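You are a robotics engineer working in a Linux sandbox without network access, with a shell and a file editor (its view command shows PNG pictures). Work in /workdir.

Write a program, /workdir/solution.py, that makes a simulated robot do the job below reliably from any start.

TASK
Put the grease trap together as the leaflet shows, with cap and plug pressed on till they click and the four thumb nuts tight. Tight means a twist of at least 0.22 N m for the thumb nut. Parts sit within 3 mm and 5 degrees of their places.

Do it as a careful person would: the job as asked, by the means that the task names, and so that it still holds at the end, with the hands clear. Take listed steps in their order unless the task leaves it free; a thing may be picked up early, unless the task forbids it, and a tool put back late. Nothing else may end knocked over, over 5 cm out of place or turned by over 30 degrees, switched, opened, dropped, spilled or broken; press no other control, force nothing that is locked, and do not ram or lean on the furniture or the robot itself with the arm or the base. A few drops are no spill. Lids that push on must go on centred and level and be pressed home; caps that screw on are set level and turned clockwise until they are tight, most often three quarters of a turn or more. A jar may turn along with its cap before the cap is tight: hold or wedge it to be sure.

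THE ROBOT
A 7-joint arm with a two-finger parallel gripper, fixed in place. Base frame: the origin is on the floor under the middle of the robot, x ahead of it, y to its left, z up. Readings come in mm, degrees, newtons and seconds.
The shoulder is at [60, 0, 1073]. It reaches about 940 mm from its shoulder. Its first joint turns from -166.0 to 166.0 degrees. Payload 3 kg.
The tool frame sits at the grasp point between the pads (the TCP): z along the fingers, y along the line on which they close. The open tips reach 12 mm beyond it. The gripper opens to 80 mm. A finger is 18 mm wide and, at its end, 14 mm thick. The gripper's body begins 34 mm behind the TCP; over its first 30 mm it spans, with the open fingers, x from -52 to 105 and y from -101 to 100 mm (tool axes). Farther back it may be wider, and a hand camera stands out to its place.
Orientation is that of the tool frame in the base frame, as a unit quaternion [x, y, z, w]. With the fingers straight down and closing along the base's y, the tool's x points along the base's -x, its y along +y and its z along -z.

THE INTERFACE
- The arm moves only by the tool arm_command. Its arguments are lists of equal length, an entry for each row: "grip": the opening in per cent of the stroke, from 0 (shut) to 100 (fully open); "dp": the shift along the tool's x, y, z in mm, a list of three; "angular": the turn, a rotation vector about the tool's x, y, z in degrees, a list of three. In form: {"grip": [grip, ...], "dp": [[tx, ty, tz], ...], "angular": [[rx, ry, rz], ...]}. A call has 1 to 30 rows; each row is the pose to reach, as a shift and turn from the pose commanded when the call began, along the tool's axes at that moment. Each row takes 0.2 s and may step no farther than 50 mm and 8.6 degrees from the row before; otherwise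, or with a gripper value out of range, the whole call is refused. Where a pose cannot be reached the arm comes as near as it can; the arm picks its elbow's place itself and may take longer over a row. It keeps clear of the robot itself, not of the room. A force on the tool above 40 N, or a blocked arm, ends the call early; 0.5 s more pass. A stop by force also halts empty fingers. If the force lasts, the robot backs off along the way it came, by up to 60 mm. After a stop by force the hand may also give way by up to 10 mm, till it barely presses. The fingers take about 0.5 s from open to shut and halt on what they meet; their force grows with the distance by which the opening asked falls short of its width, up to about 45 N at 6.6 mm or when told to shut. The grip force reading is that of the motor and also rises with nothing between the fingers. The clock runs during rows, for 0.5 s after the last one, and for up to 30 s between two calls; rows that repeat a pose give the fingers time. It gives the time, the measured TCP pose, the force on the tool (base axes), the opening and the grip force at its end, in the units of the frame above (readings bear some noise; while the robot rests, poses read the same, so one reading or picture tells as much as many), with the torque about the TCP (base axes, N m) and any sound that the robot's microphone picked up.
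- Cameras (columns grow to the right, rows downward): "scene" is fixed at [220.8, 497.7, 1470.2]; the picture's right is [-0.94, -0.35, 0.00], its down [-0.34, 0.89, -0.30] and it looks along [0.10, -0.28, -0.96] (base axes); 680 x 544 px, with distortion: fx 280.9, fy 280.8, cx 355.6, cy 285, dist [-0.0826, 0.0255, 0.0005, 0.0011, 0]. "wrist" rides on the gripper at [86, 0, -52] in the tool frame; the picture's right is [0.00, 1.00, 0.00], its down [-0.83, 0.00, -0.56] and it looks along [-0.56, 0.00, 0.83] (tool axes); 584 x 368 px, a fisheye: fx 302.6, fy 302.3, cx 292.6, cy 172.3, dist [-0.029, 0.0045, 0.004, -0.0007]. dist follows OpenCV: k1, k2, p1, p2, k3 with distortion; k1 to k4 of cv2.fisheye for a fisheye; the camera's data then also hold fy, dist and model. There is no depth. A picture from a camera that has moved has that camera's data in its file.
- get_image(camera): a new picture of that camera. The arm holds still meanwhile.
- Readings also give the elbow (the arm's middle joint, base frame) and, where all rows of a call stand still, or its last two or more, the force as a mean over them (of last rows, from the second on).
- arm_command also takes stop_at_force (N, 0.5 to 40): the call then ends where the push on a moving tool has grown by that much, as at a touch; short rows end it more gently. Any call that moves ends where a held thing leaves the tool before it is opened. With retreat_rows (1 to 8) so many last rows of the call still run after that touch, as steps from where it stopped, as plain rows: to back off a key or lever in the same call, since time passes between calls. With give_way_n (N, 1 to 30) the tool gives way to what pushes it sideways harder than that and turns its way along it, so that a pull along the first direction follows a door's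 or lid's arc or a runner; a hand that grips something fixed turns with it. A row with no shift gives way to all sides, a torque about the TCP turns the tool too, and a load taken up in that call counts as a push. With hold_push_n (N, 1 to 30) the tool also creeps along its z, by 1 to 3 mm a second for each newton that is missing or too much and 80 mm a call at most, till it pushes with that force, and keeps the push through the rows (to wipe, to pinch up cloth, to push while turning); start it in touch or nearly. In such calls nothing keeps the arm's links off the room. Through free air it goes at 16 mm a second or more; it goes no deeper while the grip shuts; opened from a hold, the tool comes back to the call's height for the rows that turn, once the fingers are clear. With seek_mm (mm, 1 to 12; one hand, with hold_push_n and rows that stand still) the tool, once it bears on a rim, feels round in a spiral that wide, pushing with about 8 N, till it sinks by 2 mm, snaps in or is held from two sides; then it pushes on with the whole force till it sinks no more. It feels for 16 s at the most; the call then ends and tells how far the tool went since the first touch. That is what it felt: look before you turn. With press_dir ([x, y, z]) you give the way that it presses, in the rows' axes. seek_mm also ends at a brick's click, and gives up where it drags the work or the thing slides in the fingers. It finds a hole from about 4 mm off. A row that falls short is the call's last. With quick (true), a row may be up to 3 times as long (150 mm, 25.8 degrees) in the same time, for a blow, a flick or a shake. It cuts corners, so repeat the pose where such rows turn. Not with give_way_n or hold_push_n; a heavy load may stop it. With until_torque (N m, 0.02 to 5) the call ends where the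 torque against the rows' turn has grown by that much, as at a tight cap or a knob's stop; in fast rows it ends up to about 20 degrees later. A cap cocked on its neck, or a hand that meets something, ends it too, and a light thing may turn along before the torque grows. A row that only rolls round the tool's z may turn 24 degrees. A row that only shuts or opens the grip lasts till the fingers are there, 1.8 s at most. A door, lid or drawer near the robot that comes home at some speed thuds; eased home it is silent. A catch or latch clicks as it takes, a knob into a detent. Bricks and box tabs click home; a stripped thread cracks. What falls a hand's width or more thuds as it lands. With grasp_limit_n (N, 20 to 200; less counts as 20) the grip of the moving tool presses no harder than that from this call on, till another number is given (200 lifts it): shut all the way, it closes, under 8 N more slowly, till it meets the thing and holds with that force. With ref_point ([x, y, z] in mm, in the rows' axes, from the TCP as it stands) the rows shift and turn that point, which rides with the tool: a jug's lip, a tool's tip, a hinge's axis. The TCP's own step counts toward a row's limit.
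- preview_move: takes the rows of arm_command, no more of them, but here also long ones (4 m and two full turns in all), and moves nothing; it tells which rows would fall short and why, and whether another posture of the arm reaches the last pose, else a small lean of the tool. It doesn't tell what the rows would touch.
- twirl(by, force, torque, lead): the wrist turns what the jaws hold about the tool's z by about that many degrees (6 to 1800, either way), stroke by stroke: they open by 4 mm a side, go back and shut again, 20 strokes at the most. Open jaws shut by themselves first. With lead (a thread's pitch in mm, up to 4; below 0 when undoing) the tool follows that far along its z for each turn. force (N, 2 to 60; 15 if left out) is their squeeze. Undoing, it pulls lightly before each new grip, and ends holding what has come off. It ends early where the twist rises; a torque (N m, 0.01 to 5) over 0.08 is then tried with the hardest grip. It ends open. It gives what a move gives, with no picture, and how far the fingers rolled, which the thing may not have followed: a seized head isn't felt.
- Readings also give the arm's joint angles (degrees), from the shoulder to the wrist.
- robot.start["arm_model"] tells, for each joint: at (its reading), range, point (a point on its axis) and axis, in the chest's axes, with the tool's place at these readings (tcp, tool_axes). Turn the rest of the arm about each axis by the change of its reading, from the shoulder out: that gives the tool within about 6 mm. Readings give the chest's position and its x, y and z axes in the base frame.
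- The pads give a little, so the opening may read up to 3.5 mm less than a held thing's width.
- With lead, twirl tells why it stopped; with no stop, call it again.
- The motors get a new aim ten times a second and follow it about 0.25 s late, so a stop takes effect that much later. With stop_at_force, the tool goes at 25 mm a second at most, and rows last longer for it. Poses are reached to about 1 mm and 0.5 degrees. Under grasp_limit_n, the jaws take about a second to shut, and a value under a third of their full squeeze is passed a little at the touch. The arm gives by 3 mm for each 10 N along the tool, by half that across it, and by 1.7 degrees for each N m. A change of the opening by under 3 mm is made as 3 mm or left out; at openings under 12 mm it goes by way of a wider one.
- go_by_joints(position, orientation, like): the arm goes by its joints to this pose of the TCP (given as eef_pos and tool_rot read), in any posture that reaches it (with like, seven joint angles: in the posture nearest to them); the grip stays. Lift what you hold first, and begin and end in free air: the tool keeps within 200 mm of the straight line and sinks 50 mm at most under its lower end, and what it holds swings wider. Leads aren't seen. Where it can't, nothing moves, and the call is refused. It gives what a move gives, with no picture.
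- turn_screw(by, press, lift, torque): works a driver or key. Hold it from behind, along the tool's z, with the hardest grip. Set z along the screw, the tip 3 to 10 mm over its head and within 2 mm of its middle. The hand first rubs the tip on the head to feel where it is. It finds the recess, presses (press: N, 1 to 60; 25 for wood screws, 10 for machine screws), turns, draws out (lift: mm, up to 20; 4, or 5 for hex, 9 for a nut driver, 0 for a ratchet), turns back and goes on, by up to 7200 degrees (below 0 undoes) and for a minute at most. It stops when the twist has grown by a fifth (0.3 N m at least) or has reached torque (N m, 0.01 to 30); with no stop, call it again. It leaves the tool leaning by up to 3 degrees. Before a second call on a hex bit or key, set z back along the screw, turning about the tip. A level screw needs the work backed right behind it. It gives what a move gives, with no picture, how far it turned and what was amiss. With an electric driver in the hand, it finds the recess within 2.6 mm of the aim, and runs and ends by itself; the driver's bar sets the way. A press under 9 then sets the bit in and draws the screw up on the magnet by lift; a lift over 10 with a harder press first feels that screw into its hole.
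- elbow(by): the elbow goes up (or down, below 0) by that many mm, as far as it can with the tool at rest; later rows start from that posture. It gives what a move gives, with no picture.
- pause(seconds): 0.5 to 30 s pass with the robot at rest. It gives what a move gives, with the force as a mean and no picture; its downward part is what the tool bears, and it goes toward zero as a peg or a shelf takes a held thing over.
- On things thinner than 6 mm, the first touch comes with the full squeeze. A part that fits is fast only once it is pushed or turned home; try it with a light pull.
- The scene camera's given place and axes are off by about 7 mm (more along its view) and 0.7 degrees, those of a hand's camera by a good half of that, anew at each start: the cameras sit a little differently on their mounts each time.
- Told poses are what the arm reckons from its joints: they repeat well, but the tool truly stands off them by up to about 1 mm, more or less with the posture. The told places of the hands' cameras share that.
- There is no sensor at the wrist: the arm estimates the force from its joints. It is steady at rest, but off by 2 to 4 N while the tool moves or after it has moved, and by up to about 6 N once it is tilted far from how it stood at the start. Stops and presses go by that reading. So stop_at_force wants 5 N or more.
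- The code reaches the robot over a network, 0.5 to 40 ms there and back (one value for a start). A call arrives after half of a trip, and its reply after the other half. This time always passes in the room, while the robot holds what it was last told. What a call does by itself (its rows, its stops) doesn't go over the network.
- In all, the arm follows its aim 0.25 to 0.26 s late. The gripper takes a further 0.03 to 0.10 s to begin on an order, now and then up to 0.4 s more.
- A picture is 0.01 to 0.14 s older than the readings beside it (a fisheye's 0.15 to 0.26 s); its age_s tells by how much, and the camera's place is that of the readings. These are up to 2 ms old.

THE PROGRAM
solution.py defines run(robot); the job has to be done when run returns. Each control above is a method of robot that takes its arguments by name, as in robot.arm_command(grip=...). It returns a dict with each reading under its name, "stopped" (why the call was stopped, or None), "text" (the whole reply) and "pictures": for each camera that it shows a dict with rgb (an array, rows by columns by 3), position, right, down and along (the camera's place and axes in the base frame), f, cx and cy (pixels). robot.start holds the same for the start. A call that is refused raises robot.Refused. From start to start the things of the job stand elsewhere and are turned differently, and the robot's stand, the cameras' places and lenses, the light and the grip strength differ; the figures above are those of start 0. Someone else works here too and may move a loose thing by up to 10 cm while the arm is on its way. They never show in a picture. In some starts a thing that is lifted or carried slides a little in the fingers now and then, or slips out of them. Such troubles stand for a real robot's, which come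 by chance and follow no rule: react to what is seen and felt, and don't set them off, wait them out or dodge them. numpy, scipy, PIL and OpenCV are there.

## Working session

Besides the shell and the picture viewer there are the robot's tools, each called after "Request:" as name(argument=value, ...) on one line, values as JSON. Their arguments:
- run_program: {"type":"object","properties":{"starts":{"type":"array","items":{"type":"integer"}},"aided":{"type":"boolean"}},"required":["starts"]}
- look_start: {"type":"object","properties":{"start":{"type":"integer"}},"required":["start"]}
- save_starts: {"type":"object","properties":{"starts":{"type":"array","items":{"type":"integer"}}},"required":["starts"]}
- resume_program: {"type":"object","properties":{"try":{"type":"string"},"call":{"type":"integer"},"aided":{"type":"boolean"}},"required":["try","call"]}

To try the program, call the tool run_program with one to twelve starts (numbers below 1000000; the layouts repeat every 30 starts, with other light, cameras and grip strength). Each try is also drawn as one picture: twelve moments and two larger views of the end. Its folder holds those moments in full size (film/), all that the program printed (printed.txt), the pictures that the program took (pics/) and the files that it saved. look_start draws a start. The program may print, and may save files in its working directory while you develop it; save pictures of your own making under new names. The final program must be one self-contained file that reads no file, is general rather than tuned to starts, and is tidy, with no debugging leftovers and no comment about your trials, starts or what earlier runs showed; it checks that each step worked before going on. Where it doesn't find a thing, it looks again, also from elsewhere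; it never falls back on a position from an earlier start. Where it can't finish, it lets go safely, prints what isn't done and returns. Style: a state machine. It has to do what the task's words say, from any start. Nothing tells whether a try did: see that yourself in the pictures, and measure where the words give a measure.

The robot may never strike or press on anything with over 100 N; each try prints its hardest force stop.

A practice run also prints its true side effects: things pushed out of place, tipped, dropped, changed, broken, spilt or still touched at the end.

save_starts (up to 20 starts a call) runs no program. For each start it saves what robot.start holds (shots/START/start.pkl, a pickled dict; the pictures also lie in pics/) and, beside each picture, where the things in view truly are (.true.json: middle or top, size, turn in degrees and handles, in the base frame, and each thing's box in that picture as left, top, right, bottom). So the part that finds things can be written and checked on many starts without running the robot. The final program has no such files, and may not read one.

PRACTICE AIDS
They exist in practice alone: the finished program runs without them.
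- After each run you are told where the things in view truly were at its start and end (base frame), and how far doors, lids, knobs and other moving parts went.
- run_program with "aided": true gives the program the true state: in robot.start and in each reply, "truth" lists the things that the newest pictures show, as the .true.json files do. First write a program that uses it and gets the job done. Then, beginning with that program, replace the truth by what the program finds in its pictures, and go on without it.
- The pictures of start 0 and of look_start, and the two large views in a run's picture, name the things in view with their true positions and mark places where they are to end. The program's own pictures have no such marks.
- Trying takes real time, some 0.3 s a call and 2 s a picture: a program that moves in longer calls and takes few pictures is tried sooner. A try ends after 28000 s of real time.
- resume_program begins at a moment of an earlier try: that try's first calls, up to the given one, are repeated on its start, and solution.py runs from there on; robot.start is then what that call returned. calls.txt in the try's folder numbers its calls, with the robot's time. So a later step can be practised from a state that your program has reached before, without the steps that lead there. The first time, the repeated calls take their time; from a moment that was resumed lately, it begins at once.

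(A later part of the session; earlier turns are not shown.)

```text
      load 0.01 turned 1960 step 22 t 1433.5 F [ 1.7 -1.6  3.6] open 47.6 d [ 0.3  0.6 -0.3] da -0.1
      load -0.04 turned 2100 step 5 t 1440.8 F [  0.2 -10.9   1.6] open 34.7 d [-0.3 -2.5 -0.6] da -0.2
      load 0.05 turned 2240 step 5 t 1447.1 F [-2.2 -1.7  3.1] open 34.7 d [-1.9  0.3 -1.3] da -0.2
      load 0.05 turned 2240 step 22 t 1451.8 F [ 2.  -1.9  3.1] open 47.9 d [ 0.3  1.  -0.2] da 0.2
      >> 1457.8 [412.1 511.  929.2] [2.4 1.7 1.5] open 34.7 ['stopped in row 18: the torque grew by the amount asked; the commanded pose is now the measured one']
      load -0.25 turned 2328 step 5 t 1457.8 F [2.4 1.7 1.5] open 34.7 d [ 0.9 -1.6 -0.1] da 0.0
      load 0.38 turned 2331 step 3 t 1458.7 F [ 2.5 -6.3  3.4] open 34.7 d [ 1.  -1.8  0. ] da 1.4
      load 0.32 turned 2334 step 3 t 1459.6 F [ 1.5 -7.4  2.3] open 34.7 d [ 1.1 -1.9  0. ] da 1.5
      load 0.41 turned 2337 step 3 t 1460.6 F [ 2.5 -8.4  5.8] open 34.7 d [ 1.  -2.1 -0.1] da 1.9
      load 0.70 turned 2340 step 3 t 1461.6 F [ 4.3 -4.5  2.7] open 35.0 d [ 1.1 -2.2 -0.1] da 1.9
[1462s c630 3162r] release thumb nut over -0.1 F [ 4.3 -4.5  2.7] xy [ 2.  -0.2]
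[1465s c633 3170r] check thumb nut sounds ['snap']
    look v089_check [ 395.4  486.4 1009.7] spin 1 err [ 0.5 -0.4 -0.3] q3 16.9
      fit track_trap [-0.8  1.   0.   0.   0.  -0.2] sup 0.91 shown 0.77
      fit in_place [ 0.2 -0.9 -0.5  0.   0.   1.2] sup 0.94 shown 1.00
[1469s c635 3173r] finish  
The grease trap is together.






























SUMMARY 3173 r 1470.3 s ['search:thumb nut'] left 0

start 93: the program ran to its end; ended at 1447 s after 655 calls; force stops 0; side effects: none; picture: runs/020_start93/film.png
truly, at the start (base frame, mm): grease trap middle [546.0, 510.0, 828.0], turned -136.0 degrees; screen plate middle [752.0, 322.0, 817.0], turned -48.0 degrees; weir plate middle [696.0, 271.0, 817.0], turned -48.0 degrees; scum plate middle [724.0, 296.0, 817.0], turned -48.0 degrees; strainer basket middle [594.0, 249.0, 779.0], turned 48.0 degrees; dip pipe middle [636.0, 36.0, 799.0], turned -96.0 degrees; trap lid middle [197.0, 735.0, 756.0], turned -126.0 degrees; nylon washer middle [385.0, 377.0, 744.0], turned 48.0 degrees; nylon washer middle [648.0, 117.0, 744.0], turned 162.0 degrees; nylon washer middle [504.0, 164.0, 744.0], turned 105.0 degrees; nylon washer middle [572.0, 152.0, 744.0], turned 42.0 degrees; pipe cap middle [390.0, 295.0, 753.0], turned 132.0 degrees; sampling plug middle [472.0, 225.0, 752.0], turned -7.0 degrees; thumb nut middle [113.0, 538.0, 753.0], turned -149.0 degrees; thumb nut middle [278.0, 566.0, 753.0], turned -108.0 degrees; thumb nut middle [241.0, 501.0, 753.0], turned 104.0 degrees
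truly, at the end (base frame, mm): grease trap middle [546.0, 509.0, 828.0], turned -136.0 degrees; strainer basket middle [613.0, 573.0, 845.0], turned 44.0 degrees; trap lid middle [546.0, 510.0, 908.0], turned -136.0 degrees; nylon washer middle [554.0, 383.0, 901.0], turned 42.0 degrees; nylon washer middle [421.0, 525.0, 901.0], turned -155.0 degrees; nylon washer middle [537.0, 635.0, 901.0], turned 134.0 degrees; nylon washer middle [671.0, 494.0, 901.0], turned 45.0 degrees; sampling plug middle [465.0, 168.0, 752.0], turned -22.0 degrees; thumb nut middle [555.0, 383.0, 919.0], turned -43.0 degrees; thumb nut middle [671.0, 493.0, 919.0], turned 6.0 degrees; thumb nut middle [536.0, 635.0, 919.0], turned -114.0 degrees; thumb nut middle [420.0, 525.0, 919.0], turned 15.0 degrees; plate stand middle [724.0, 296.0, 758.0], turned -48.0 degrees
 840 step 15 t 1370.3 F [ 1.1 -2.   1. ] open 34.8 d [ 0.3 -0.  -0.1] da -0.2
      load -0.00 turned 840 step 22 t 1374.5 F [ 1.3 -2.2  0.8] open 47.9 d [ 0.4 -0.2 -0.1] da 0.2
      load -0.08 turned 1120 step 15 t 1380.5 F [-0.9 -2.   0.7] open 34.8 d [ 0.5  0.1 -0.1] da -0.1
      load 0.09 turned 1120 step 22 t 1384.5 F [ 0.8 -1.7  0.2] open 47.9 d [0.4 0.2 0.3] da 0.1
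      load -0.03 turned 1400 step 15 t 1390.5 F [ 1.2 -2.   1.3] open 34.0 d [0.3 0.  0.3] da -0.1
      load 0.11 turned 1400 step 22 t 1394.7 F [ 0.5 -2.1 -0.2] open 48.1 d [0.2 0.2 0.6] da 0.2
      load 0.12 turned 1680 step 15 t 1400.6 F [ 0.7 -3.5  0.7] open 34.8 d [0.5 0.2 0. ] da -0.1
      load 0.02 turned 1680 step 22 t 1404.8 F [ 0.1 -2.6  0.9] open 47.9 d [0.6 0.1 0.4] da 0.1
      load 0.06 turned 1750 step 15 t 1408.0 F [ 0.5 -1.7  0.9] open 34.8 d [0.6 0.3 0.4] da -0.1
      load -0.06 turned 1890 step 5 t 1414.3 F [ 2.1 -2.1  1.5] open 34.8 d [0.4 0.2 0.4] da 0.0
      load -0.08 turned 1960 step 5 t 1417.8 F [ 1.7 -2.1  1.5] open 34.8 d [0.3 0.3 0.3] da 0.2
      load -0.06 turned 1960 step 22 t 1422.0 F [ 0.4 -1.8  1.5] open 47.9 d [ 0.7  0.3 -0.5] da 0.1
      load 0.05 turned 2100 step 5 t 1429.7 F [ 2.  -1.1 -0.3] open 34.0 d [ 0.2 -0.1 -0.1] da -0.1
      >> 1434.0 [554.9 383.1 928.7] [ 2.6 -3.3  1.3] open 34.2 ['stopped in row 16: the torque grew by the amount asked; the commanded pose is now the measured one']
      load -0.22 turned 2175 step 5 t 1434.0 F [ 2.6 -3.3  1.3] open 34.2 d [ 0.   0.2 -0.3] da 0.0
      load 0.46 turned 2178 step 3 t 1434.9 F [ 2.3 -3.   1.8] open 34.2 d [ 0.1  0.2 -0.3] da 1.4
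      load 0.47 turned 2181 step 3 t 1435.8 F [ 0.5 -4.3  3.1] open 34.2 d [-0.   0.2 -0.3] da 1.5
      load 0.46 turned 2184 step 3 t 1436.7 F [ 1.5 -2.1  0.8] open 34.2 d [-0.1  0.2 -0.3] da 1.5
[1437s c647 2686r] release thumb nut over -0.3 F [ 1.5 -2.1  0.8] xy [0.2 0.7]
[1440s c650 2692r] check thumb nut sounds ['snap', 'thud']
    look v131_check [ 530.8  365.7 1009.8] spin 0 err [ 0.1  0.3 -0.2] q3 -0.8
      fit track_trap [-0.5 -0.   0.   0.   0.   0.1] sup 0.76 shown 0.77
      fit in_place [ 0.4  0.9 -0.3  0.   0.   1.2] sup 0.88 shown 1.00
[1445s c655 2697r] finish  
The grease trap is together.






























SUMMARY 2697 r 1446.5 s ['lost:plug', 'back_off:plug', 'back_off:plug', 'back_off:plug', 'back_off:plug', 'search:plug', 'search:plug', 'search:plug', 'search:plug', 'STUCK:3 attempts to search for the plug have failed'] left 0

start 94: the program ran to its end; ended at 1366 s after 603 calls; force stops 0; side effects: none; picture: runs/020_start94/film.png
truly, at the start (base frame, mm): grease trap middle [352.0, 644.0, 828.0], turned -45.0 degrees; screen plate middle [681.0, 507.0, 817.0], turned -16.0 degrees; weir plate middle [660.0, 434.0, 817.0], turned -16.0 degrees; scum plate middle [670.0, 470.0, 817.0], turned -16.0 degrees; strainer basket middle [495.0, 370.0, 779.0], turned 148.0 degrees; dip pipe middle [637.0, 275.0, 799.0], turned -125.0 degrees; trap lid middle [19.0, 797.0, 756.0], turned -37.0 degrees; nylon washer middle [201.0, 531.0, 744.0], turned -136.0 degrees; nylon washer middle [310.0, 387.0, 744.0], turned -51.0 degrees; nylon washer middle [138.0, 625.0, 744.0], turned -75.0 degrees; nylon washer middle [279.0, 510.0, 744.0], turned 114.0 degrees; pipe cap middle [527.0, 225.0, 753.0], turned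 -178.0 degrees; sampling plug middle [333.0, 318.0, 752.0], turned -174.0 degrees; thumb nut middle [209.0, 848.0, 753.0], turned -121.0 degrees; thumb nut middle [126.0, 552.0, 753.0], turned 109.0 degrees; thumb nut middle [312.0, 458.0, 753.0], turned -60.0 degrees
truly, at the end (base frame, mm): grease trap middle [353.0, 644.0, 828.0], turned -45.0 degrees; trap lid middle [353.0, 642.0, 908.0], turned -45.0 degrees; nylon washer middle [478.0, 655.0, 901.0], turned -129.0 degrees; nylon washer middle [365.0, 769.0, 901.0], turned -64.0 degrees; nylon washer middle [227.0, 632.0, 901.0], turned -43.0 degrees; nylon washer middle [339.0, 552.0, 901.0], turned 155.0 degrees; sampling plug middle [291.0, 705.0, 903.0], turned -150.0 degrees; thumb nut middle [339.0, 518.0, 919.0], turned -87.0 degrees; thumb nut middle [479.0, 656.0, 919.0], turned -122.0 degrees; thumb nut middle [227.0, 632.0, 919.0], turned 137.0 degrees; thumb nut middle [366.0, 770.0, 919.0], turned 134.0 degrees
0.4 0.4] open 34.2 d [0.9 0.4 0. ] da -0.3
      load -0.26 turned 560 step 22 t 1284.8 F [ 0.7 -1.6 -1. ] open 48.2 d [ 0.2  0.2 -0.4] da 0.1
      load -0.04 turned 840 step 15 t 1290.7 F [0.9 2.3 0.6] open 34.8 d [ 0.9  0.1 -0.4] da -0.3
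      load -0.48 turned 840 step 22 t 1294.9 F [ 0.5 -1.3 -0.7] open 47.8 d [0.7 0.1 0.1] da -0.1
      load 0.00 turned 1120 step 15 t 1303.7 F [3.  0.8 0.5] open 34.9 d [ 0.9  0.3 -0. ] da -0.4
      load -0.30 turned 1120 step 22 t 1307.9 F [ 0.1  0.8 -0.6] open 47.9 d [ 0.5  0.  -0.1] da 0.2
      load -0.37 turned 1400 step 15 t 1313.9 F [ 2.2  2.3 -1.9] open 34.2 d [ 1.   0.4 -0.3] da -0.4
      load -0.25 turned 1400 step 22 t 1317.9 F [-0.8  0.7 -1.1] open 48.2 d [ 0.5 -0.1 -0.1] da -0.1
      load -0.27 turned 1680 step 15 t 1323.4 F [ 0.6  1.7 -0.8] open 34.9 d [ 1.1  0.3 -0.3] da -0.4
      load -0.20 turned 1680 step 22 t 1328.0 F [-0.9 -1.  -0.5] open 47.9 d [ 0.9 -0.3 -0.9] da -0.1
      load -0.16 turned 1750 step 15 t 1331.1 F [0.2 0.5 1.9] open 34.8 d [ 0.2  0.3 -0.7] da 0.0
      load -0.14 turned 1890 step 5 t 1337.4 F [2.8 1.9 0.4] open 34.8 d [ 1.2  0.8 -0.7] da -0.2
      load -0.11 turned 1960 step 5 t 1341.3 F [ 4.2  2.1 -0.2] open 34.8 d [ 1.   0.5 -0.8] da -0.3
      load -0.13 turned 1960 step 22 t 1345.6 F [-0.2  1.5  0.4] open 47.8 d [ 0.9  0.  -0.6] da 0.1
      load -0.02 turned 2100 step 5 t 1352.8 F [2.7 6.7 0.1] open 34.2 d [ 0.5  0.6 -1.1] da -0.2
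      >> 1356.4 [339.4 518.  927.7] [-0.4 -0.3  0.2] open 34.2 ['stopped in row 13: the torque grew by the amount asked; the commanded pose is now the measured one']
      load -0.24 turned 2158 step 5 t 1356.4 F [-0.4 -0.3  0.2] open 34.2 d [ 0.6 -0.  -1. ] da 0.0
      load 0.68 turned 2161 step 3 t 1358.0 F [ 1.6  0.2 -3. ] open 34.2 d [ 0.5  0.1 -1. ] da 1.6
      load 0.55 turned 2164 step 3 t 1359.0 F [ 1.3 -1.2 -3.5] open 34.4 d [ 0.7  0.1 -0.9] da 1.6
      load 0.62 turned 2167 step 3 t 1359.9 F [-0.8 -0.8 -1.9] open 34.7 d [ 0.7  0.2 -0.8] da 1.7
[1360s c598 2787r] release thumb nut over -0.8 F [-0.8 -0.8 -1.9] xy [-0.1  0.3]
[1363s c601 2792r] check thumb nut sounds ['snap']
    look v079_check [ 324.9  491.3 1009.8] spin 0 err [ 0.1  0.1 -0.2] q3 6.5
      fit track_trap [-0.  -0.4  0.   0.   0.   0. ] sup 0.87 shown 0.74
      fit in_place [-0.5 -0.2  0.8  0.   0.   0.6] sup 0.98 shown 1.00
[1365s c603 2794r] finish  
The grease trap is together.






























SUMMARY 2795 r 1366.5 s ['set_down:thumb nut'] left 0

start 100: the program ran to its end; ended at 1470 s after 635 calls; force stops 0; side effects: none; picture: runs/020_start100/film.png
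truly, at the start (base frame, mm): grease trap middle [549.0, 516.0, 828.0], turned -45.0 degrees; screen plate middle [858.0, 389.0, 817.0], turned -17.0 degrees; weir plate middle [836.0, 316.0, 817.0], turned -17.0 degrees; scum plate middle [847.0, 353.0, 817.0], turned -17.0 degrees; strainer basket middle [700.0, 281.0, 779.0], turned 39.0 degrees; dip pipe middle [638.0, 172.0, 799.0], turned 167.0 degrees; trap lid middle [229.0, 731.0, 756.0], turned -119.0 degrees; nylon washer middle [618.0, 258.0, 744.0], turned -144.0 degrees; nylon washer middle [630.0, 96.0, 744.0], turned 132.0 degrees; nylon washer middle [404.0, 334.0, 744.0], turned -81.0 degrees; nylon washer middle [454.0, 399.0, 744.0], turned 179.0 degrees; pipe cap middle [534.0, 214.0, 753.0], turned -82.0 degrees; sampling plug middle [770.0, 170.0, 752.0], turned 163.0 degrees; thumb nut middle [347.0, 476.0, 753.0], turned 61.0 degrees; thumb nut middle [273.0, 512.0, 753.0], turned -174.0 degrees; thumb nut middle [404.0, 431.0, 753.0], turned -12.0 degrees
truly, at the end (base frame, mm): grease trap middle [550.0, 516.0, 828.0], turned -44.0 degrees; trap lid middle [551.0, 516.0, 908.0], turned -44.0 degrees; nylon washer middle [677.0, 530.0, 901.0], turned -142.0 degrees; nylon washer middle [425.0, 502.0, 901.0], turned 177.0 degrees; nylon washer middle [562.0, 642.0, 901.0], turned -83.0 degrees; nylon washer middle [540.0, 390.0, 901.0], turned -161.0 degrees; sampling plug middle [489.0, 578.0, 904.0], turned -142.0 degrees; thumb nut middle [539.0, 390.0, 919.0], turned -128.0 degrees; thumb nut middle [562.0, 642.0, 919.0], turned -153.0 degrees; thumb nut middle [425.0, 502.0, 919.0], turned 167.0 degrees; thumb nut middle [676.0, 530.0, 919.0], turned 100.0 degrees
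 -0.05 turned 1120 step 15 t 1402.7 F [ 0.4 -0.8  1.4] open 34.6 d [ 0.1 -0.   0.6] da 0.1
      load -0.06 turned 1120 step 22 t 1406.9 F [ 3.4  1.  -0.6] open 47.7 d [ 0.4 -0.1  0.8] da 0.2
      load -0.09 turned 1400 step 15 t 1412.8 F [ 1.5 -0.4  0.3] open 34.4 d [-0.2  0.   0.8] da -0.1
      load -0.04 turned 1400 step 22 t 1417.0 F [ 3.3  2.1 -0.5] open 47.5 d [ 1.  -0.2  0.7] da 0.2
      load -0.11 turned 1680 step 15 t 1422.5 F [ 0.9 -1.7  0.2] open 34.0 d [-0.2 -0.1  0.4] da -0.2
      load -0.03 turned 1680 step 22 t 1427.1 F [ 2.1 -0.2 -1.4] open 48.1 d [ 1.  -0.3  0.2] da 0.3
      load 0.00 turned 1750 step 15 t 1429.7 F [-0.9 -2.7  0.1] open 34.9 d [ 0.7 -0.7  0.3] da -0.5
      load -0.17 turned 1890 step 5 t 1436.0 F [ 1.6 -0.8  0. ] open 34.9 d [-0.1 -1.   0.2] da -0.1
      load -0.05 turned 1960 step 5 t 1439.5 F [ 1.4 -1.9  0.2] open 34.9 d [ 0.  -0.2  0.2] da -0.3
      load -0.07 turned 1960 step 22 t 1443.5 F [ 2.9  1.1 -1.3] open 47.9 d [0.3 0.3 0.6] da 0.3
      load -0.08 turned 2100 step 5 t 1451.2 F [-0.5 -4.4  0.6] open 34.4 d [ 0.1 -2.   0.4] da 0.3
      >> 1455.3 [538.3 389.4 929.7] [ 3.8  1.9 -1.1] open 34.4 ['stopped in row 15: the torque grew by the amount asked; the commanded pose is now the measured one']
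      load 0.04 turned 2171 step 5 t 1455.3 F [ 3.8  1.9 -1.1] open 34.4 d [-1.  -0.8  0.3] da 0.0
      load 0.32 turned 2174 step 3 t 1456.2 F [-0.5 -4.5  0.9] open 34.4 d [-0.8 -0.8  0.3] da 1.2
      load 0.55 turned 2177 step 3 t 1457.1 F [-0.3 -1.2 -0.1] open 34.4 d [-0.8 -0.8  0.3] da 1.3
      load 0.27 turned 2180 step 3 t 1458.0 F [-0.8 -4.9  2.7] open 34.4 d [-0.8 -0.7  0.3] da 1.3
      load 0.28 turned 2183 step 3 t 1458.9 F [ 0.5 -4.3  2.6] open 34.6 d [-0.5 -0.7  0.3] da 1.3
      load 0.35 turned 2186 step 3 t 1459.8 F [ 0.2 -5.4  3.7] open 34.6 d [-0.5 -0.5  0.3] da 1.3
      load 0.86 turned 2189 step 3 t 1460.7 F [ 3.9 -2.1  0.4] open 34.6 d [-0.4 -0.6  0.3] da 1.7
[1461s c626 3018r] release thumb nut over 0.3 F [ 3.9 -2.1  0.4] xy [-0.2 -1. ]
[1463s c629 3023r] check thumb nut sounds []
    look v086_check [ 517.1  371.4 1010.1] spin 0 err [0.5 0.  0.1] q3 2.4
      fit track_trap [1.1 1.2 0.  0.  0.  0.3] sup 0.87 shown 0.91
      fit in_place [-0.1 -1.  -0.8  0.   0.  -3. ] sup 0.73 shown 1.00
[1469s c634 3028r] finish  
The grease trap is together.






























SUMMARY 3028 r 1470.3 s ['back_off:basket', 'lost:lid', "STUCK:the plug won't go home", 'set_down:thumb nut'] left 0

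start 105: the program ran to its end; ended at 1889 s after 841 calls; force stops 2, the hardest at 40 N; side effects: none; picture: runs/020_start105/film.png
truly, at the start (base frame, mm): grease trap middle [495.0, 573.0, 828.0], turned -46.0 degrees; screen plate middle [756.0, 460.0, 817.0], turned -13.0 degrees; weir plate middle [739.0, 386.0, 817.0], turned -13.0 degrees; scum plate middle [747.0, 423.0, 817.0], turned -13.0 degrees; strainer basket middle [649.0, 283.0, 779.0], turned 41.0 degrees; dip pipe middle [608.0, 134.0, 799.0], turned -30.0 degrees; trap lid middle [211.0, 753.0, 756.0], turned -134.0 degrees; nylon washer middle [489.0, 374.0, 744.0], turned 127.0 degrees; nylon washer middle [602.0, 222.0, 744.0], turned -53.0 degrees; nylon washer middle [495.0, 260.0, 744.0], turned -85.0 degrees; nylon washer middle [408.0, 308.0, 744.0], turned 136.0 degrees; pipe cap middle [700.0, 171.0, 753.0], turned 48.0 degrees; sampling plug middle [529.0, 199.0, 752.0], turned -73.0 degrees; thumb nut middle [287.0, 498.0, 753.0], turned 151.0 degrees; thumb nut middle [261.0, 566.0, 753.0], turned -137.0 degrees; thumb nut middle [345.0, 440.0, 753.0], turned -27.0 degrees
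truly, at the end (base frame, mm): grease trap middle [494.0, 572.0, 828.0], turned -45.0 degrees; trap lid middle [494.0, 573.0, 908.0], turned -45.0 degrees; nylon washer middle [481.0, 447.0, 901.0], turned 138.0 degrees; nylon washer middle [369.0, 561.0, 901.0], turned -10.0 degrees; nylon washer middle [620.0, 585.0, 901.0], turned -69.0 degrees; sampling plug middle [433.0, 636.0, 903.0], turned -26.0 degrees; thumb nut middle [508.0, 698.0, 919.0], turned 168.0 degrees; thumb nut middle [620.0, 584.0, 919.0], turned -106.0 degrees; thumb nut middle [368.0, 560.0, 919.0], turned 177.0 degrees; thumb nut middle [481.0, 447.0, 919.0], turned 162.0 degrees; plate stand middle [747.0, 423.0, 758.0], turned -13.0 degrees
 open 34.4 d [ 0.3 -0.4  0. ] da -0.3
      load -0.12 turned 1680 step 22 t 1838.3 F [ 0.4 -0.9  0.8] open 48.5 d [ 0.2 -0.2  0.4] da 0.1
      load -0.09 turned 1750 step 15 t 1841.4 F [-0.5 -1.1  1.9] open 34.4 d [-0.1 -0.2  0.3] da -0.1
      load -0.04 turned 1890 step 5 t 1849.3 F [-1.9 -0.8  1.5] open 34.4 d [-0.1 -0.2  0.4] da -0.0
      load -0.14 turned 1960 step 5 t 1853.0 F [-1.2 -1.1  1.1] open 34.4 d [-0.3 -0.2  0.3] da 0.0
      load -0.01 turned 1960 step 22 t 1857.2 F [-1.1 -0.6  1.4] open 48.5 d [-0.  -0.7  0.3] da -0.0
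      load -0.04 turned 2100 step 5 t 1865.4 F [0.8 2.2 0.4] open 34.8 d [ 0.3 -0.  -0.3] da -0.2
      >> 1869.8 [481.  446.3 928.9] [-1.2 -0.7  1.2] open 34.8 ['stopped in row 16: the torque grew by the amount asked; the commanded pose is now the measured one']
      load -0.47 turned 2174 step 5 t 1869.8 F [-1.2 -0.7  1.2] open 34.8 d [ 0.4 -0.3 -0.4] da 0.0
      load -0.03 turned 2177 step 3 t 1871.5 F [-0.2 -0.8  1.4] open 34.8 d [ 0.5 -0.2 -0.3] da 1.1
      load 0.27 turned 2180 step 3 t 1872.4 F [-0.3 -2.4  1.2] open 34.8 d [ 0.1 -0.4 -0.3] da 1.5
      load 0.24 turned 2183 step 3 t 1873.3 F [-0.3 -1.7  0.1] open 34.4 d [-0.  -0.3 -0.2] da 1.3
      load 0.05 turned 2186 step 3 t 1874.2 F [-0.9 -1.5  1. ] open 34.4 d [-0.  -0.3  0. ] da 1.0
      load 0.17 turned 2189 step 3 t 1875.1 F [-0.9 -1.6  1.2] open 34.0 d [ 0.  -0.3  0. ] da 1.3
      load 0.33 turned 2192 step 3 t 1876.0 F [-1.1 -2.6  1.7] open 34.0 d [-0.2 -0.1  0.3] da 1.7
      load 0.58 turned 2195 step 3 t 1876.9 F [ 0.2 -0.4  1.4] open 34.0 d [-0.3 -0.2  0.3] da 1.6
      load 0.38 turned 2198 step 3 t 1877.8 F [ 0.6 -1.3  1. ] open 34.0 d [-0.4 -0.1  0.4] da 1.6
[1878s c833 3336r] release thumb nut over 0.4 F [ 0.6 -1.3  1. ] xy [ 0.9 -1.3]
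[1881s c836 3341r] check thumb nut sounds ['snap']
    look v155_check [ 460.2  426.3 1010. ] spin -0 err [0.  0.1 0. ] q3 0.6
      fit track_trap [0.4 0.2 0.  0.  0.  0.3] sup 0.85 shown 0.79
      fit in_place [-0.2 -1.  -0.6  0.   0.  -2.1] sup 0.69 shown 1.00
[1888s c841 3346r] finish  
The grease trap is together.






























SUMMARY 3346 r 1889.0 s ['draw_out:scum plate', 'draw_out:scum plate', 'draw_out:scum plate', 'draw_out:scum plate', 'draw_out:scum plate', 'draw_out:scum plate', 'back_off:scum plate', 'back_off:scum plate', 'search:scum plate', 'search:scum plate', 'search:scum plate', 'STUCK:16 attempts to find the scum plate have failed', 'draw_out:lid', 'set_down:lid'] left 0

start 110: the program ran to its end; ended at 1419 s after 618 calls; force stops 0; side effects: none; picture: runs/020_start110/film.png
truly, at the start (base frame, mm): grease trap middle [500.0, 563.0, 828.0], turned -45.0 degrees; screen plate middle [787.0, 414.0, 817.0], turned -75.0 degrees; weir plate middle [714.0, 394.0, 817.0], turned -75.0 degrees; scum plate middle [751.0, 404.0, 817.0], turned -75.0 degrees; strainer basket middle [644.0, 271.0, 779.0], turned 41.0 degrees; dip pipe middle [623.0, 158.0, 799.0], turned 167.0 degrees; trap lid middle [175.0, 822.0, 756.0], turned -134.0 degrees; nylon washer middle [343.0, 475.0, 744.0], turned 49.0 degrees; nylon washer middle [320.0, 430.0, 744.0], turned 131.0 degrees; nylon washer middle [448.0, 353.0, 744.0], turned 161.0 degrees; nylon washer middle [699.0, 142.0, 744.0], turned -44.0 degrees; pipe cap middle [548.0, 214.0, 753.0], turned -107.0 degrees; sampling plug middle [479.0, 258.0, 752.0], turned -49.0 degrees; thumb nut middle [511.0, 318.0, 753.0], turned -165.0 degrees; thumb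 nut middle [294.0, 510.0, 753.0], turned 175.0 degrees; thumb nut middle [204.0, 537.0, 753.0], turned 99.0 degrees
truly, at the end (base frame, mm): grease trap middle [500.0, 563.0, 828.0], turned -45.0 degrees; trap lid middle [501.0, 563.0, 908.0], turned -45.0 degrees; nylon washer middle [488.0, 438.0, 901.0], turned 81.0 degrees; nylon washer middle [514.0, 689.0, 901.0], turned 101.0 degrees; nylon washer middle [626.0, 575.0, 901.0], turned 165.0 degrees; nylon washer middle [375.0, 551.0, 901.0], turned -1.0 degrees; sampling plug middle [439.0, 626.0, 903.0], turned -12.0 degrees; thumb nut middle [626.0, 575.0, 919.0], turned -114.0 degrees; thumb nut middle [513.0, 689.0, 919.0], turned -158.0 degrees; thumb nut middle [374.0, 550.0, 919.0], turned -121.0 degrees; thumb nut middle [487.0, 437.0, 919.0], turned 38.0 degrees
0.4  0.2 -0.1] da -0.0
      load -0.17 turned 1400 step 22 t 1363.6 F [-0.3 -0.9 -1. ] open 47.8 d [ 0.2 -0.4 -0.2] da 0.1
      load -0.12 turned 1680 step 15 t 1369.5 F [-0.2 -2.4 -1.3] open 34.2 d [ 0.   0.2 -0.1] da 0.3
      load -0.05 turned 1680 step 22 t 1373.7 F [ 0.6  0.6 -0.3] open 48.4 d [ 0.2 -0.4 -0.5] da 0.1
      load 0.06 turned 1750 step 15 t 1376.4 F [0.6 0.8 0. ] open 34.5 d [ 0.5 -0.1 -0. ] da 0.1
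      load -0.09 turned 1890 step 5 t 1382.7 F [-3.   0.   0.7] open 34.5 d [-0.6 -0.2 -0. ] da -0.2
      load -0.06 turned 1960 step 5 t 1386.3 F [-2.2 -1.5 -0.7] open 34.2 d [-0.4  0.2 -0.1] da 0.3
      load 0.00 turned 1960 step 22 t 1390.4 F [ 1.1 -0.1 -0.2] open 48.4 d [ 0.6 -0.2 -0.4] da 0.1
      load -0.02 turned 2100 step 5 t 1398.2 F [ 0.5 -0.8 -0.2] open 34.8 d [ 0.1 -0.3 -0.9] da 0.1
      >> 1402.1 [487.2 437.  928.1] [ 0.3 -2.6 -1.1] open 34.8 ['stopped in row 15: the torque grew by the amount asked; the commanded pose is now the measured one']
      load -0.04 turned 2172 step 5 t 1402.1 F [ 0.3 -2.6 -1.1] open 34.8 d [-0.3 -0.1 -1. ] da 0.0
      load 0.32 turned 2175 step 3 t 1403.0 F [ 0.8 -2.6 -0.5] open 34.8 d [-0.3 -0.2 -0.9] da 0.8
      load 0.26 turned 2178 step 3 t 1403.9 F [ 0.  -2.6 -0.6] open 34.8 d [-0.2 -0.1 -0.8] da 0.8
      load 0.00 turned 2181 step 3 t 1405.6 F [-1.8 -1.2 -0.9] open 34.8 d [-0.3 -0.2 -0.5] da 0.6
      load 0.43 turned 2184 step 3 t 1406.5 F [-0.1 -2.2 -0.3] open 34.8 d [-0.2 -0.2 -0.4] da 1.1
      load -0.03 turned 2187 step 3 t 1407.5 F [-1.1 -1.7  0.2] open 34.5 d [-0.3 -0.2 -0.2] da 0.8
      load 0.31 turned 2190 step 3 t 1408.4 F [-0.1 -0.7 -0.3] open 34.5 d [-0.4 -0.2 -0.1] da 0.8
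      load 0.26 turned 2193 step 3 t 1409.3 F [ 0.9 -1.2 -1. ] open 34.2 d [-0.2 -0.1  0.1] da 0.4
      load 0.62 turned 2196 step 3 t 1410.2 F [ 0.8 -1.1 -1.1] open 33.9 d [-0.1 -0.1  0.1] da 1.1
      load 0.46 turned 2199 step 3 t 1411.2 F [-0.7 -1.  -0.8] open 33.9 d [-0.  -0.3  0.2] da 1.2
[1411s c613 2932r] release thumb nut over 0.2 F [-0.7 -1.  -0.8] xy [-0.3 -1. ]
[1415s c616 2939r] check thumb nut sounds ['snap']
    look v091_check [ 466.7  415.1 1010.4] spin 0 err [-0.4 -0.8  0.4] q3 -18.3
      fit track_trap [ 0.1 -0.   0.   0.   0.   0.2] sup 0.89 shown 0.85
      fit in_place [-1.  -0.3 -0.8  0.   0.  -3.2] sup 0.79 shown 1.00
[1418s c618 2942r] finish  
The grease trap is together.






























SUMMARY 2942 r 1418.9 s ['back_off:thumb nut', 'back_off:thumb nut'] left 0

start 112: the program ran to its end; ended at 1351 s after 531 calls; force stops 0; side effects: none; picture: runs/020_start112/film.png
truly, at the start (base frame, mm): grease trap middle [410.0, 581.0, 828.0], turned -45.0 degrees; screen plate middle [674.0, 410.0, 817.0], turned -45.0 degrees; weir plate middle [620.0, 356.0, 817.0], turned -45.0 degrees; scum plate middle [647.0, 383.0, 817.0], turned -45.0 degrees; strainer basket middle [569.0, 295.0, 779.0], turned 45.0 degrees; dip pipe middle [560.0, 99.0, 799.0], turned 133.0 degrees; trap lid middle [111.0, 770.0, 756.0], turned -139.0 degrees; nylon washer middle [363.0, 408.0, 744.0], turned -57.0 degrees; nylon washer middle [348.0, 313.0, 744.0], turned 119.0 degrees; nylon washer middle [668.0, 198.0, 744.0], turned -79.0 degrees; nylon washer middle [670.0, 588.0, 744.0], turned 76.0 degrees; pipe cap middle [476.0, 243.0, 753.0], turned 126.0 degrees; sampling plug middle [393.0, 356.0, 752.0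], turned -4.0 degrees; thumb nut middle [170.0, 494.0, 753.0], turned -35.0 degrees; thumb nut middle [240.0, 520.0, 753.0], turned 13.0 degrees; thumb nut middle [297.0, 431.0, 753.0], turned -101.0 degrees
truly, at the end (base frame, mm): grease trap middle [410.0, 581.0, 828.0], turned -44.0 degrees; trap lid middle [410.0, 580.0, 908.0], turned -44.0 degrees; nylon washer middle [284.0, 565.0, 901.0], turned -22.0 degrees; nylon washer middle [420.0, 707.0, 901.0], turned 138.0 degrees; nylon washer middle [535.0, 596.0, 901.0], turned -45.0 degrees; nylon washer middle [400.0, 454.0, 901.0], turned 62.0 degrees; sampling plug middle [346.0, 641.0, 903.0], turned 21.0 degrees; thumb nut middle [535.0, 596.0, 919.0], turned 93.0 degrees; thumb nut middle [284.0, 566.0, 919.0], turned -171.0 degrees; thumb nut middle [399.0, 455.0, 919.0], turned 48.0 degrees; thumb nut middle [420.0, 707.0, 919.0], turned -166.0 degrees; plate stand middle [647.0, 383.0, 758.0], turned -45.0 degrees
n 35.0 d [ 0.8 -0.2  0.5] da 0.2
      load 0.15 turned 1400 step 22 t 1295.9 F [-1.4 -0.3 -0.2] open 48.0 d [ 0.2 -0.2  0.3] da 0.4
      load 0.13 turned 1680 step 15 t 1301.4 F [ 0.8 -0.2  0.8] open 34.6 d [ 0.9 -0.2  0.2] da 0.4
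      load -0.06 turned 1680 step 22 t 1305.7 F [1.  1.6 1.5] open 48.5 d [ 0.9 -0.5  0.5] da 0.3
      load -0.08 turned 1750 step 15 t 1308.3 F [ 0.5 -1.3  0.5] open 34.4 d [0.4 0.1 0.5] da 0.4
      load 0.06 turned 1890 step 5 t 1314.6 F [3.3 3.1 0.3] open 34.4 d [ 1.1 -0.1  0.5] da 0.1
      load 0.03 turned 1960 step 5 t 1318.3 F [0.2 0.5 0.3] open 34.4 d [ 0.8 -0.5  0.4] da 0.3
      load 0.11 turned 1960 step 22 t 1322.9 F [ 1.8  0.4 -0.7] open 48.4 d [ 0.5 -0.4  0.1] da 0.3
      load -0.08 turned 2100 step 5 t 1330.7 F [ 0.  -2.2  0.1] open 35.0 d [ 1.  -0.  -0.2] da 0.3
      >> 1335.2 [399.6 454.4 928.7] [ 1.  -2.3 -1.6] open 35.0 ['stopped in row 15: the torque grew by the amount asked; the commanded pose is now the measured one']
      load -0.27 turned 2170 step 5 t 1335.2 F [ 1.  -2.3 -1.6] open 35.0 d [ 1.1 -0.2 -0.3] da 0.0
      load 0.05 turned 2173 step 3 t 1336.1 F [ 5.3 -0.1  0.1] open 35.0 d [ 1.1 -0.2 -0.3] da 0.6
      load 0.18 turned 2176 step 3 t 1337.0 F [6.2 0.2 0. ] open 35.0 d [ 1.  -0.2 -0.3] da 0.9
      load 0.42 turned 2179 step 3 t 1338.0 F [ 4.4 -0.1  0.6] open 34.9 d [ 0.8 -0.3 -0.2] da 0.7
      load 0.24 turned 2182 step 3 t 1338.9 F [ 4.7 -2.4 -0.3] open 34.8 d [ 0.9 -0.3 -0.2] da 0.9
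      load 0.28 turned 2185 step 3 t 1339.8 F [ 4.5  2.  -0.1] open 34.6 d [ 0.8 -0.3 -0.2] da 0.4
      load 0.39 turned 2188 step 3 t 1340.7 F [ 3.7 -3.9 -0.5] open 34.3 d [ 0.2 -0.2 -0. ] da 0.5
      load 0.28 turned 2191 step 3 t 1341.7 F [ 3.9 -2.3  0.4] open 34.2 d [ 0.  -0.1  0. ] da 1.1
      load 0.50 turned 2194 step 3 t 1342.6 F [ 2.   0.  -1.1] open 34.2 d [-0.1 -0.1  0. ] da 1.3
      load 0.55 turned 2197 step 3 t 1343.5 F [ 0.5 -1.3  0.1] open 34.2 d [-0.2 -0.2  0. ] da 0.9
[1344s c526 2690r] release thumb nut over 0.0 F [ 0.5 -1.3  0.1] xy [-0.5 -0.5]
[1346s c529 2696r] check thumb nut sounds ['snap']
    look v082_check [ 380.8  430.9 1009.8] spin 0 err [-0.5  0.4 -0.2] q3 -14.5
      fit track_trap [0.5 1.1 0.  0.  0.  0.2] sup 0.89 shown 0.80
      fit in_place [-0.5 -1.  -0.4  0.   0.  -0.1] sup 0.67 shown 1.00
[1349s c531 2699r] finish  
The grease trap is together.






























SUMMARY 2699 r 1350.5 s ['back_off:washer', 'back_off:washer', 'set_down:washer'] left 0

start 115: the program ran to its end; ended at 1442 s after 628 calls; force stops 0; side effects: none; picture: runs/020_start115/film.png
truly, at the start (base frame, mm): grease trap middle [626.0, 454.0, 828.0], turned -130.0 degrees; screen plate middle [845.0, 299.0, 817.0], turned -22.0 degrees; weir plate middle [816.0, 229.0, 817.0], turned -22.0 degrees; scum plate middle [830.0, 264.0, 817.0], turned -22.0 degrees; strainer basket middle [676.0, 177.0, 779.0], turned 55.0 degrees; dip pipe middle [767.0, 83.0, 799.0], turned 124.0 degrees; trap lid middle [232.0, 639.0, 756.0], turned 121.0 degrees; nylon washer middle [530.0, 143.0, 744.0], turned -148.0 degrees; nylon washer middle [496.0, 195.0, 744.0], turned -15.0 degrees; nylon washer middle [594.0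, 138.0, 744.0], turned 145.0 degrees; nylon washer middle [495.0, 262.0, 744.0], turned 131.0 degrees; pipe cap middle [617.0, 86.0, 753.0], turned 129.0 degrees; sampling plug middle [729.0, -22.0, 752.0], turned 98.0 degrees; thumb nut middle [366.0, 464.0, 753.0], turned -32.0 degrees; thumb nut middle [383.0, 351.0, 753.0], turned 165.0 degrees; thumb nut middle [400.0, 264.0, 753.0], turned -80.0 degrees
truly, at the end (base frame, mm): grease trap middle [626.0, 453.0, 828.0], turned -130.0 degrees; trap lid middle [625.0, 453.0, 908.0], turned -130.0 degrees; nylon washer middle [604.0, 577.0, 901.0], turned 173.0 degrees; nylon washer middle [500.0, 455.0, 901.0], turned 105.0 degrees; sampling plug middle [682.0, 520.0, 903.0], turned 140.0 degrees; thumb nut middle [296.0, 492.0, 757.0], turned -106.0 degrees; thumb nut middle [752.0, 450.0, 919.0], turned 174.0 degrees; thumb nut middle [603.0, 577.0, 919.0], turned 76.0 degrees; thumb nut middle [648.0, 328.0, 919.0], turned -151.0 degrees; grease trap leaflet middle [470.0, 823.0, 873.0], turned -38.0 degrees
.2 -0.2 -0.3] q3 2.4
      seen
    look v100_search [ 128.6  545.5 1039.7] spin 0 err [ 0.3 -0.2 -0.3] q3 5.6
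      seen
    look v101_search [ 327.4  480.  1039.9] spin 0 err [-0.3 -0.4 -0.1] q3 -3.3
      seen
    look v102_search [ 415.   637.5 1040. ] spin 0 err [-0.4 -0.2  0. ] q3 -7.2
      seen thum(798,595)0.21
    look v103_search [ 150.1  724.5 1039.9] spin -0 err [-0.5  0.1 -0.1] q3 0.2
      seen thum(-6,828)0.15
    look v104_search [ 380.3   78.7 1040.7] spin 0 err [-0.1 -0.4  0.7] q3 -0.1
      seen
    look v105_search [ 383.9  -63.5 1039.9] spin -0 err [ 0.1  0.2 -0.1] q3 -8.3
      seen
    look v106_search [ 599.6 -106.5 1039.9] spin -0 err [-0.1 -0.3 -0.1] q3 -10.8
      seen thum(823,-250)0.18
    look v107_search [ 776.1 -141.1 1039.5] spin -0 err [-0.2 -0.2 -0.5] q3 -9.6
      seen
    look v108_search [ 593.9  132.1 1039.7] spin -0 err [-0.1  0.3 -0.3] q3 1.2
      seen
    look v109_search [ 768.6  174.2 1040. ] spin -0 err [-0.1 -0.8  0. ] q3 1.3
      seen
[1405s c600 2611r] find thumb nut 
[1405s c600 2611r] search thumb nut 
    look v110_search [ 823.7  118.8 1040. ] spin 95 err [ 0.2 -0.3  0. ] q3 13.3
      seen
    look v111_search [ 678.6   80.3 1039.9] spin 96 err [-0.1 -0.4 -0.1] q3 15.8
      seen
    look v112_search [ 654.9 -189.  1039.9] spin 97 err [ 0.1 -0.6 -0.1] q3 4.0
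      seen
    look v113_search [ 802.2 -214.8 1039.7] spin 95 err [-0.1 -0.1 -0.3] q3 3.9
      seen
    look v114_search [ 438.7 -145.9 1039.9] spin 100 err [-0.3 -0.  -0.1] q3 1.7
      seen
    look v115_search [ 464.9   27.6 1039.7] spin 100 err [-0.2 -0.3 -0.3] q3 10.9
      seen
    look v116_search [ 415.4  196.3 1040. ] spin 100 err [ 0.  -0.2  0. ] q3 0.0
      seen thum(302,486)0.23
    look v117_search [ 315.6  315.5 1039.7] spin 100 err [-0.3  0.2 -0.3] q3 9.1
      seen thum(302,489)0.30
    look v118_search [ 179.1  388.1 1040.2] spin 100 err [-0.  -0.1  0.2] q3 18.1
      seen
    look v119_search [ 206.3  606.7 1040.4] spin 96 err [-0.1  0.2  0.4] q3 3.5
      seen
    look v120_search [ 422.7  507.2 1040.2] spin 96 err [-0.3 -0.3  0.2] q3 -4.2
      seen thum(303,491)0.54
[1440s c628 2644r] find thumb nut 
Not finished: 16 attempts to find the thumb nut have failed. Not fitted: thumb nut.






























SUMMARY 2644 r 1441.5 s ['back_off:thumb nut', 'back_off:thumb nut', 'back_off:thumb nut', 'back_off:thumb nut', 'search:thumb nut', 'search:thumb nut', 'STUCK:16 attempts to find the thumb nut have failed'] left 1

start 117: the program ran to its end; ended at 1377 s after 567 calls; force stops 0; side effects: none; picture: runs/020_start117/film.png
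truly, at the start (base frame, mm): grease trap middle [389.0, 601.0, 828.0], turned -45.0 degrees; screen plate middle [709.0, 488.0, 817.0], turned -69.0 degrees; weir plate middle [638.0, 461.0, 817.0], turned -69.0 degrees; scum plate middle [674.0, 475.0, 817.0], turned -69.0 degrees; strainer basket middle [512.0, 325.0, 779.0], turned 57.0 degrees; dip pipe middle [671.0, 269.0, 799.0], turned 149.0 degrees; trap lid middle [61.0, 834.0, 756.0], turned 137.0 degrees; nylon washer middle [267.0, 444.0, 744.0], turned -156.0 degrees; nylon washer middle [298.0, 490.0, 744.0], turned 64.0 degrees; nylon washer middle [157.0, 503.0, 744.0], turned -78.0 degrees; nylon washer middle [393.0, 376.0, 744.0], turned 134.0 degrees; pipe cap middle [485.0, 214.0, 753.0], turned 169.0 degrees; sampling plug middle [394.0, 267.0, 752.0], turned 3.0 degrees; thumb nut middle [110.0, 619.0, 753.0], turned -9.0 degrees; thumb nut middle [204.0, 541.0, 753.0], turned -38.0 degrees; thumb nut middle [233.0, 489.0, 753.0], turned 135.0 degrees
truly, at the end (base frame, mm): grease trap middle [389.0, 600.0, 828.0], turned -44.0 degrees; trap lid middle [389.0, 601.0, 908.0], turned -44.0 degrees; nylon washer middle [514.0, 616.0, 901.0], turned -166.0 degrees; nylon washer middle [378.0, 475.0, 901.0], turned 87.0 degrees; nylon washer middle [263.0, 586.0, 901.0], turned 148.0 degrees; sampling plug middle [325.0, 662.0, 903.0], turned 39.0 degrees; thumb nut middle [378.0, 474.0, 919.0], turned 116.0 degrees; thumb nut middle [263.0, 586.0, 919.0], turned 159.0 degrees; thumb nut middle [514.0, 615.0, 919.0], turned -78.0 degrees; thumb nut middle [399.0, 726.0, 919.0], turned -46.0 degrees
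ed 1400 step 15 t 1318.1 F [-1.3 -2.9 -0.4] open 35.0 d [-0.9  0.2 -0.6] da -0.5
      load -0.02 turned 1400 step 22 t 1322.8 F [ 1.6 -0.8 -0.1] open 47.8 d [-0.   0.1 -0.3] da 0.0
      load 0.01 turned 1680 step 15 t 1328.8 F [-1.1 -4.   0.2] open 34.7 d [-0.7  0.2 -0.3] da -0.1
      load 0.04 turned 1680 step 22 t 1333.5 F [ 0.3 -0.9 -1. ] open 47.8 d [-0.2  0.1  0. ] da 0.0
      load -0.04 turned 1750 step 15 t 1336.6 F [-0.7  0.4  0.3] open 34.3 d [ 0.1 -0.5  0.1] da -0.1
      load 0.01 turned 1890 step 5 t 1343.4 F [-3.2 -3.1 -1.5] open 34.3 d [-1.2 -0.3  0.2] da -0.3
      load 0.02 turned 1960 step 5 t 1347.1 F [-4.5 -3.6 -1.1] open 34.3 d [-1.1  0.2  0.1] da -0.1
      load -0.05 turned 1960 step 22 t 1351.4 F [-0.7 -0.4  0.3] open 48.3 d [-0.3  0.8  0.1] da 0.0
      load 0.04 turned 2100 step 5 t 1359.0 F [-1.3 -6.1 -0.3] open 35.0 d [-0.5 -1.5 -0.3] da -0.1
      >> 1362.6 [376.7 472.5 929.1] [ 0.6  1.  -0.9] open 34.7 ['stopped in row 15: the torque grew by the amount asked; the commanded pose is now the measured one']
      load -0.25 turned 2169 step 5 t 1362.6 F [ 0.6  1.  -0.9] open 34.7 d [-1.5 -0.3 -0.6] da 0.0
      load 0.32 turned 2172 step 3 t 1363.6 F [-2.8 -2.1  0.4] open 34.7 d [-1.4 -0.3 -0.6] da 1.2
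      load 0.46 turned 2175 step 3 t 1364.5 F [-3.9  1.6 -1.2] open 34.7 d [-1.3 -0.2 -0.5] da 1.2
      load 0.11 turned 2178 step 3 t 1365.4 F [-4.9  1.6 -0.9] open 34.5 d [-1.  -0.1 -0.5] da 1.0
      load 0.27 turned 2181 step 3 t 1366.4 F [-3.   2.1 -0.9] open 34.3 d [-0.2  0.1 -0.6] da 1.2
      load 0.23 turned 2184 step 3 t 1367.3 F [-0.7  0.2  1.2] open 34.3 d [-0.1  0.1 -0.6] da 1.3
      load 0.42 turned 2187 step 3 t 1368.2 F [-0.4  0.7  0.4] open 34.3 d [-0.1  0.  -0.6] da 1.2
      load 0.54 turned 2190 step 3 t 1369.2 F [-0.1 -0.6 -0.4] open 34.3 d [-0.2  0.  -0.6] da 1.2
      load 0.33 turned 2193 step 3 t 1370.1 F [-0.2 -1.9  1. ] open 34.3 d [-0.1 -0.1 -0.6] da 1.4
[1370s c562 2838r] release thumb nut over -0.6 F [-0.2 -1.9  1. ] xy [ 0.1 -0. ]
[1373s c565 2844r] check thumb nut sounds []
    look v081_check [ 363.6  448.4 1010. ] spin 0 err [ 0.7 -0.5  0. ] q3 5.6
      fit track_trap [-0.6  0.3  0.   0.   0.   0.2] sup 0.89 shown 0.73
      fit in_place [ 0.2 -0.6 -0.7  0.   0.   0. ] sup 0.63 shown 1.00
[1376s c567 2847r] finish  
The grease trap is together.






























SUMMARY 2847 r 1377.0 s ['back_off:basket', 'back_off:basket', 'back_off:basket', "STUCK:the plug won't go home"] left 0

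start 118: the program ran to its end; ended at 725 s after 341 calls; force stops 0; side effects: none; picture: runs/020_start118/film.png
truly, at the start (base frame, mm): grease trap middle [360.0, 624.0, 828.0], turned -44.0 degrees; screen plate middle [714.0, 528.0, 817.0], turned -38.0 degrees; weir plate middle [667.0, 468.0, 817.0], turned -38.0 degrees; scum plate middle [690.0, 498.0, 817.0], turned -38.0 degrees; strainer basket middle [501.0, 383.0, 779.0], turned 54.0 degrees; dip pipe middle [367.0, 368.0, 799.0], turned -101.0 degrees; trap lid middle [55.0, 843.0, 756.0], turned 2.0 degrees; nylon washer middle [511.0, 184.0, 744.0], turned 160.0 degrees; nylon washer middle [448.0, 301.0, 744.0], turned 178.0 degrees; nylon washer middle [284.0, 472.0, 744.0], turned 102.0 degrees; nylon washer middle [463.0, 233.0, 744.0], turned -134.0 degrees; pipe cap middle [560.0, 239.0, 753.0], turned 131.0 degrees; sampling plug middle [245.0, 401.0, 752.0], turned -30.0 degrees; thumb nut middle [96.0, 563.0, 753.0], turned 18.0 degrees; thumb nut middle [210.0, 529.0, 753.0], turned -162.0 degrees; thumb nut middle [172.0, 581.0, 753.0], turned -29.0 degrees
truly, at the end (base frame, mm): grease trap middle [360.0, 624.0, 828.0], turned -44.0 degrees; screen plate middle [327.0, 657.0, 818.0], turned -134.0 degrees; weir plate middle [364.0, 620.0, 818.0], turned 46.0 degrees; scum plate middle [402.0, 585.0, 818.0], turned -134.0 degrees; strainer basket middle [293.0, 690.0, 845.0], turned 136.0 degrees; trap lid middle [55.0, 836.0, 756.0], turned 2.0 degrees; nylon washer middle [511.0, 184.0, 744.0], turned 160.0 degrees; nylon washer middle [448.0, 301.0, 744.0], turned 178.0 degrees; nylon washer middle [284.0, 472.0, 744.0], turned 102.0 degrees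; nylon washer middle [463.0, 233.0, 744.0], turned -134.0 degrees; pipe cap middle [431.0, 555.0, 870.0], turned -154.0 degrees; sampling plug middle [245.0, 401.0, 752.0], turned -30.0 degrees; thumb nut middle [96.0, 563.0, 753.0], turned 18.0 degrees; thumb nut middle [210.0, 529.0, 753.0], turned -162.0 degrees; thumb nut middle [172.0, 581.0, 753.0], turned -29.0 degrees; thumb nut middle [331.0, 442.0, 753.0], turned -131.0 degrees
search [-112.5  327.1 1039.9] spin -70 err [ 0.  -0.2 -0.1] q3 131.6
      seen plug(245,401)1.50 thum(96,563)1.13 thum(330,442)1.50 thum(172,580)0.54
    look v090_search [  22.1  367.9 1040. ] spin -70 err [-0.5 -0.2  0. ] q3 9.2
      seen lid(55,836)1.50 plug(245,401)1.50 wash(283,472)1.50 wash(448,301)1.50 wash(463,233)1.50 wash(511,184)1.43 thum(96,563)1.49 thum(210,530)1.27 thum(172,580)0.73
    look v091_search [ 163.5  355.  1039.6] spin -70 err [ 0.3 -0.3 -0.4] q3 0.5
      seen plug(245,401)1.50 wash(283,472)1.50 thum(210,530)1.50 thum(330,442)1.50 thum(473,93)0.22
    look v092_search [ 303.8  278.5 1040.4] spin -69 err [0.1 0.1 0.4] q3 -9.3
      seen wash(463,234)1.50 wash(448,301)1.50 wash(511,184)1.50 wash(830,519)0.20 wash(713,612)0.17 thum(332,443)1.50
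    look v093_search [ 397.8  149.2 1039.9] spin -69 err [-0.7 -0.1 -0.1] q3 -18.6
      seen wash(448,301)1.50 wash(511,184)1.50 wash(463,234)1.50
    look v094_search [ 611.6  204.1 1039.6] spin -66 err [-0.1  0.2 -0.4] q3 -5.2
      seen
    look v095_search [ 473.9  418.  1039.9] spin -66 err [ 0.1  0.1 -0.1] q3 7.7
      seen wash(448,301)1.50 wash(463,234)1.50 wash(511,184)1.11 wash(812,508)0.16 wash(660,243)0.16
    look v096_search [ 258.1  554.1 1039.2] spin -66 err [-0.3  0.5 -0.8] q3 4.9
      seen plug(244,402)1.50 wash(283,472)1.50 wash(463,234)1.50 wash(448,301)1.50 wash(511,184)1.48 wash(660,243)0.23 thum(331,442)1.50 thum(210,530)1.50
    look v097_search [ 336.3  716.3 1039.9] spin -65 err [ 0.   0.4 -0.1] q3 0.8
      seen wash(283,472)1.50 wash(448,301)1.50
    look v098_search [ 612.6  531.9 1040.1] spin -65 err [-0.4 -0.2  0.1] q3 -5.4
      seen wash(448,301)1.50 wash(511,184)1.50 wash(463,235)1.50 wash(663,245)0.31
    look v099_search [ 786.2  248.1 1040.5] spin -64 err [ 0.2 -0.4  0.5] q3 -11.4
      seen
    look v100_search [-238.6  706.9 1040. ] spin -65 err [-0. -0.  0.] q3 13.6
      seen lid(55,836)1.50 plug(244,402)1.50 wash(283,472)1.50 thum(94,563)1.06 thum(210,530)1.50 thum(172,580)0.63
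[723s c340 808r] find lid 
[723s c340 808r] search lid 
Not finished: 3 attempts to search for the lid have failed. Not fitted: lid, plug, washer, washer, washer, washer, thumb nut, thumb nut, thumb nut, thumb nut.






























SUMMARY 809 r 724.7 s ['back_off:scum plate', 'search:scum plate', 'back_off:lid', 'back_off:lid', 'back_off:lid', 'search:lid', 'search:lid', 'search:lid', 'search:lid', 'STUCK:3 attempts to search for the lid have failed'] left 10
```

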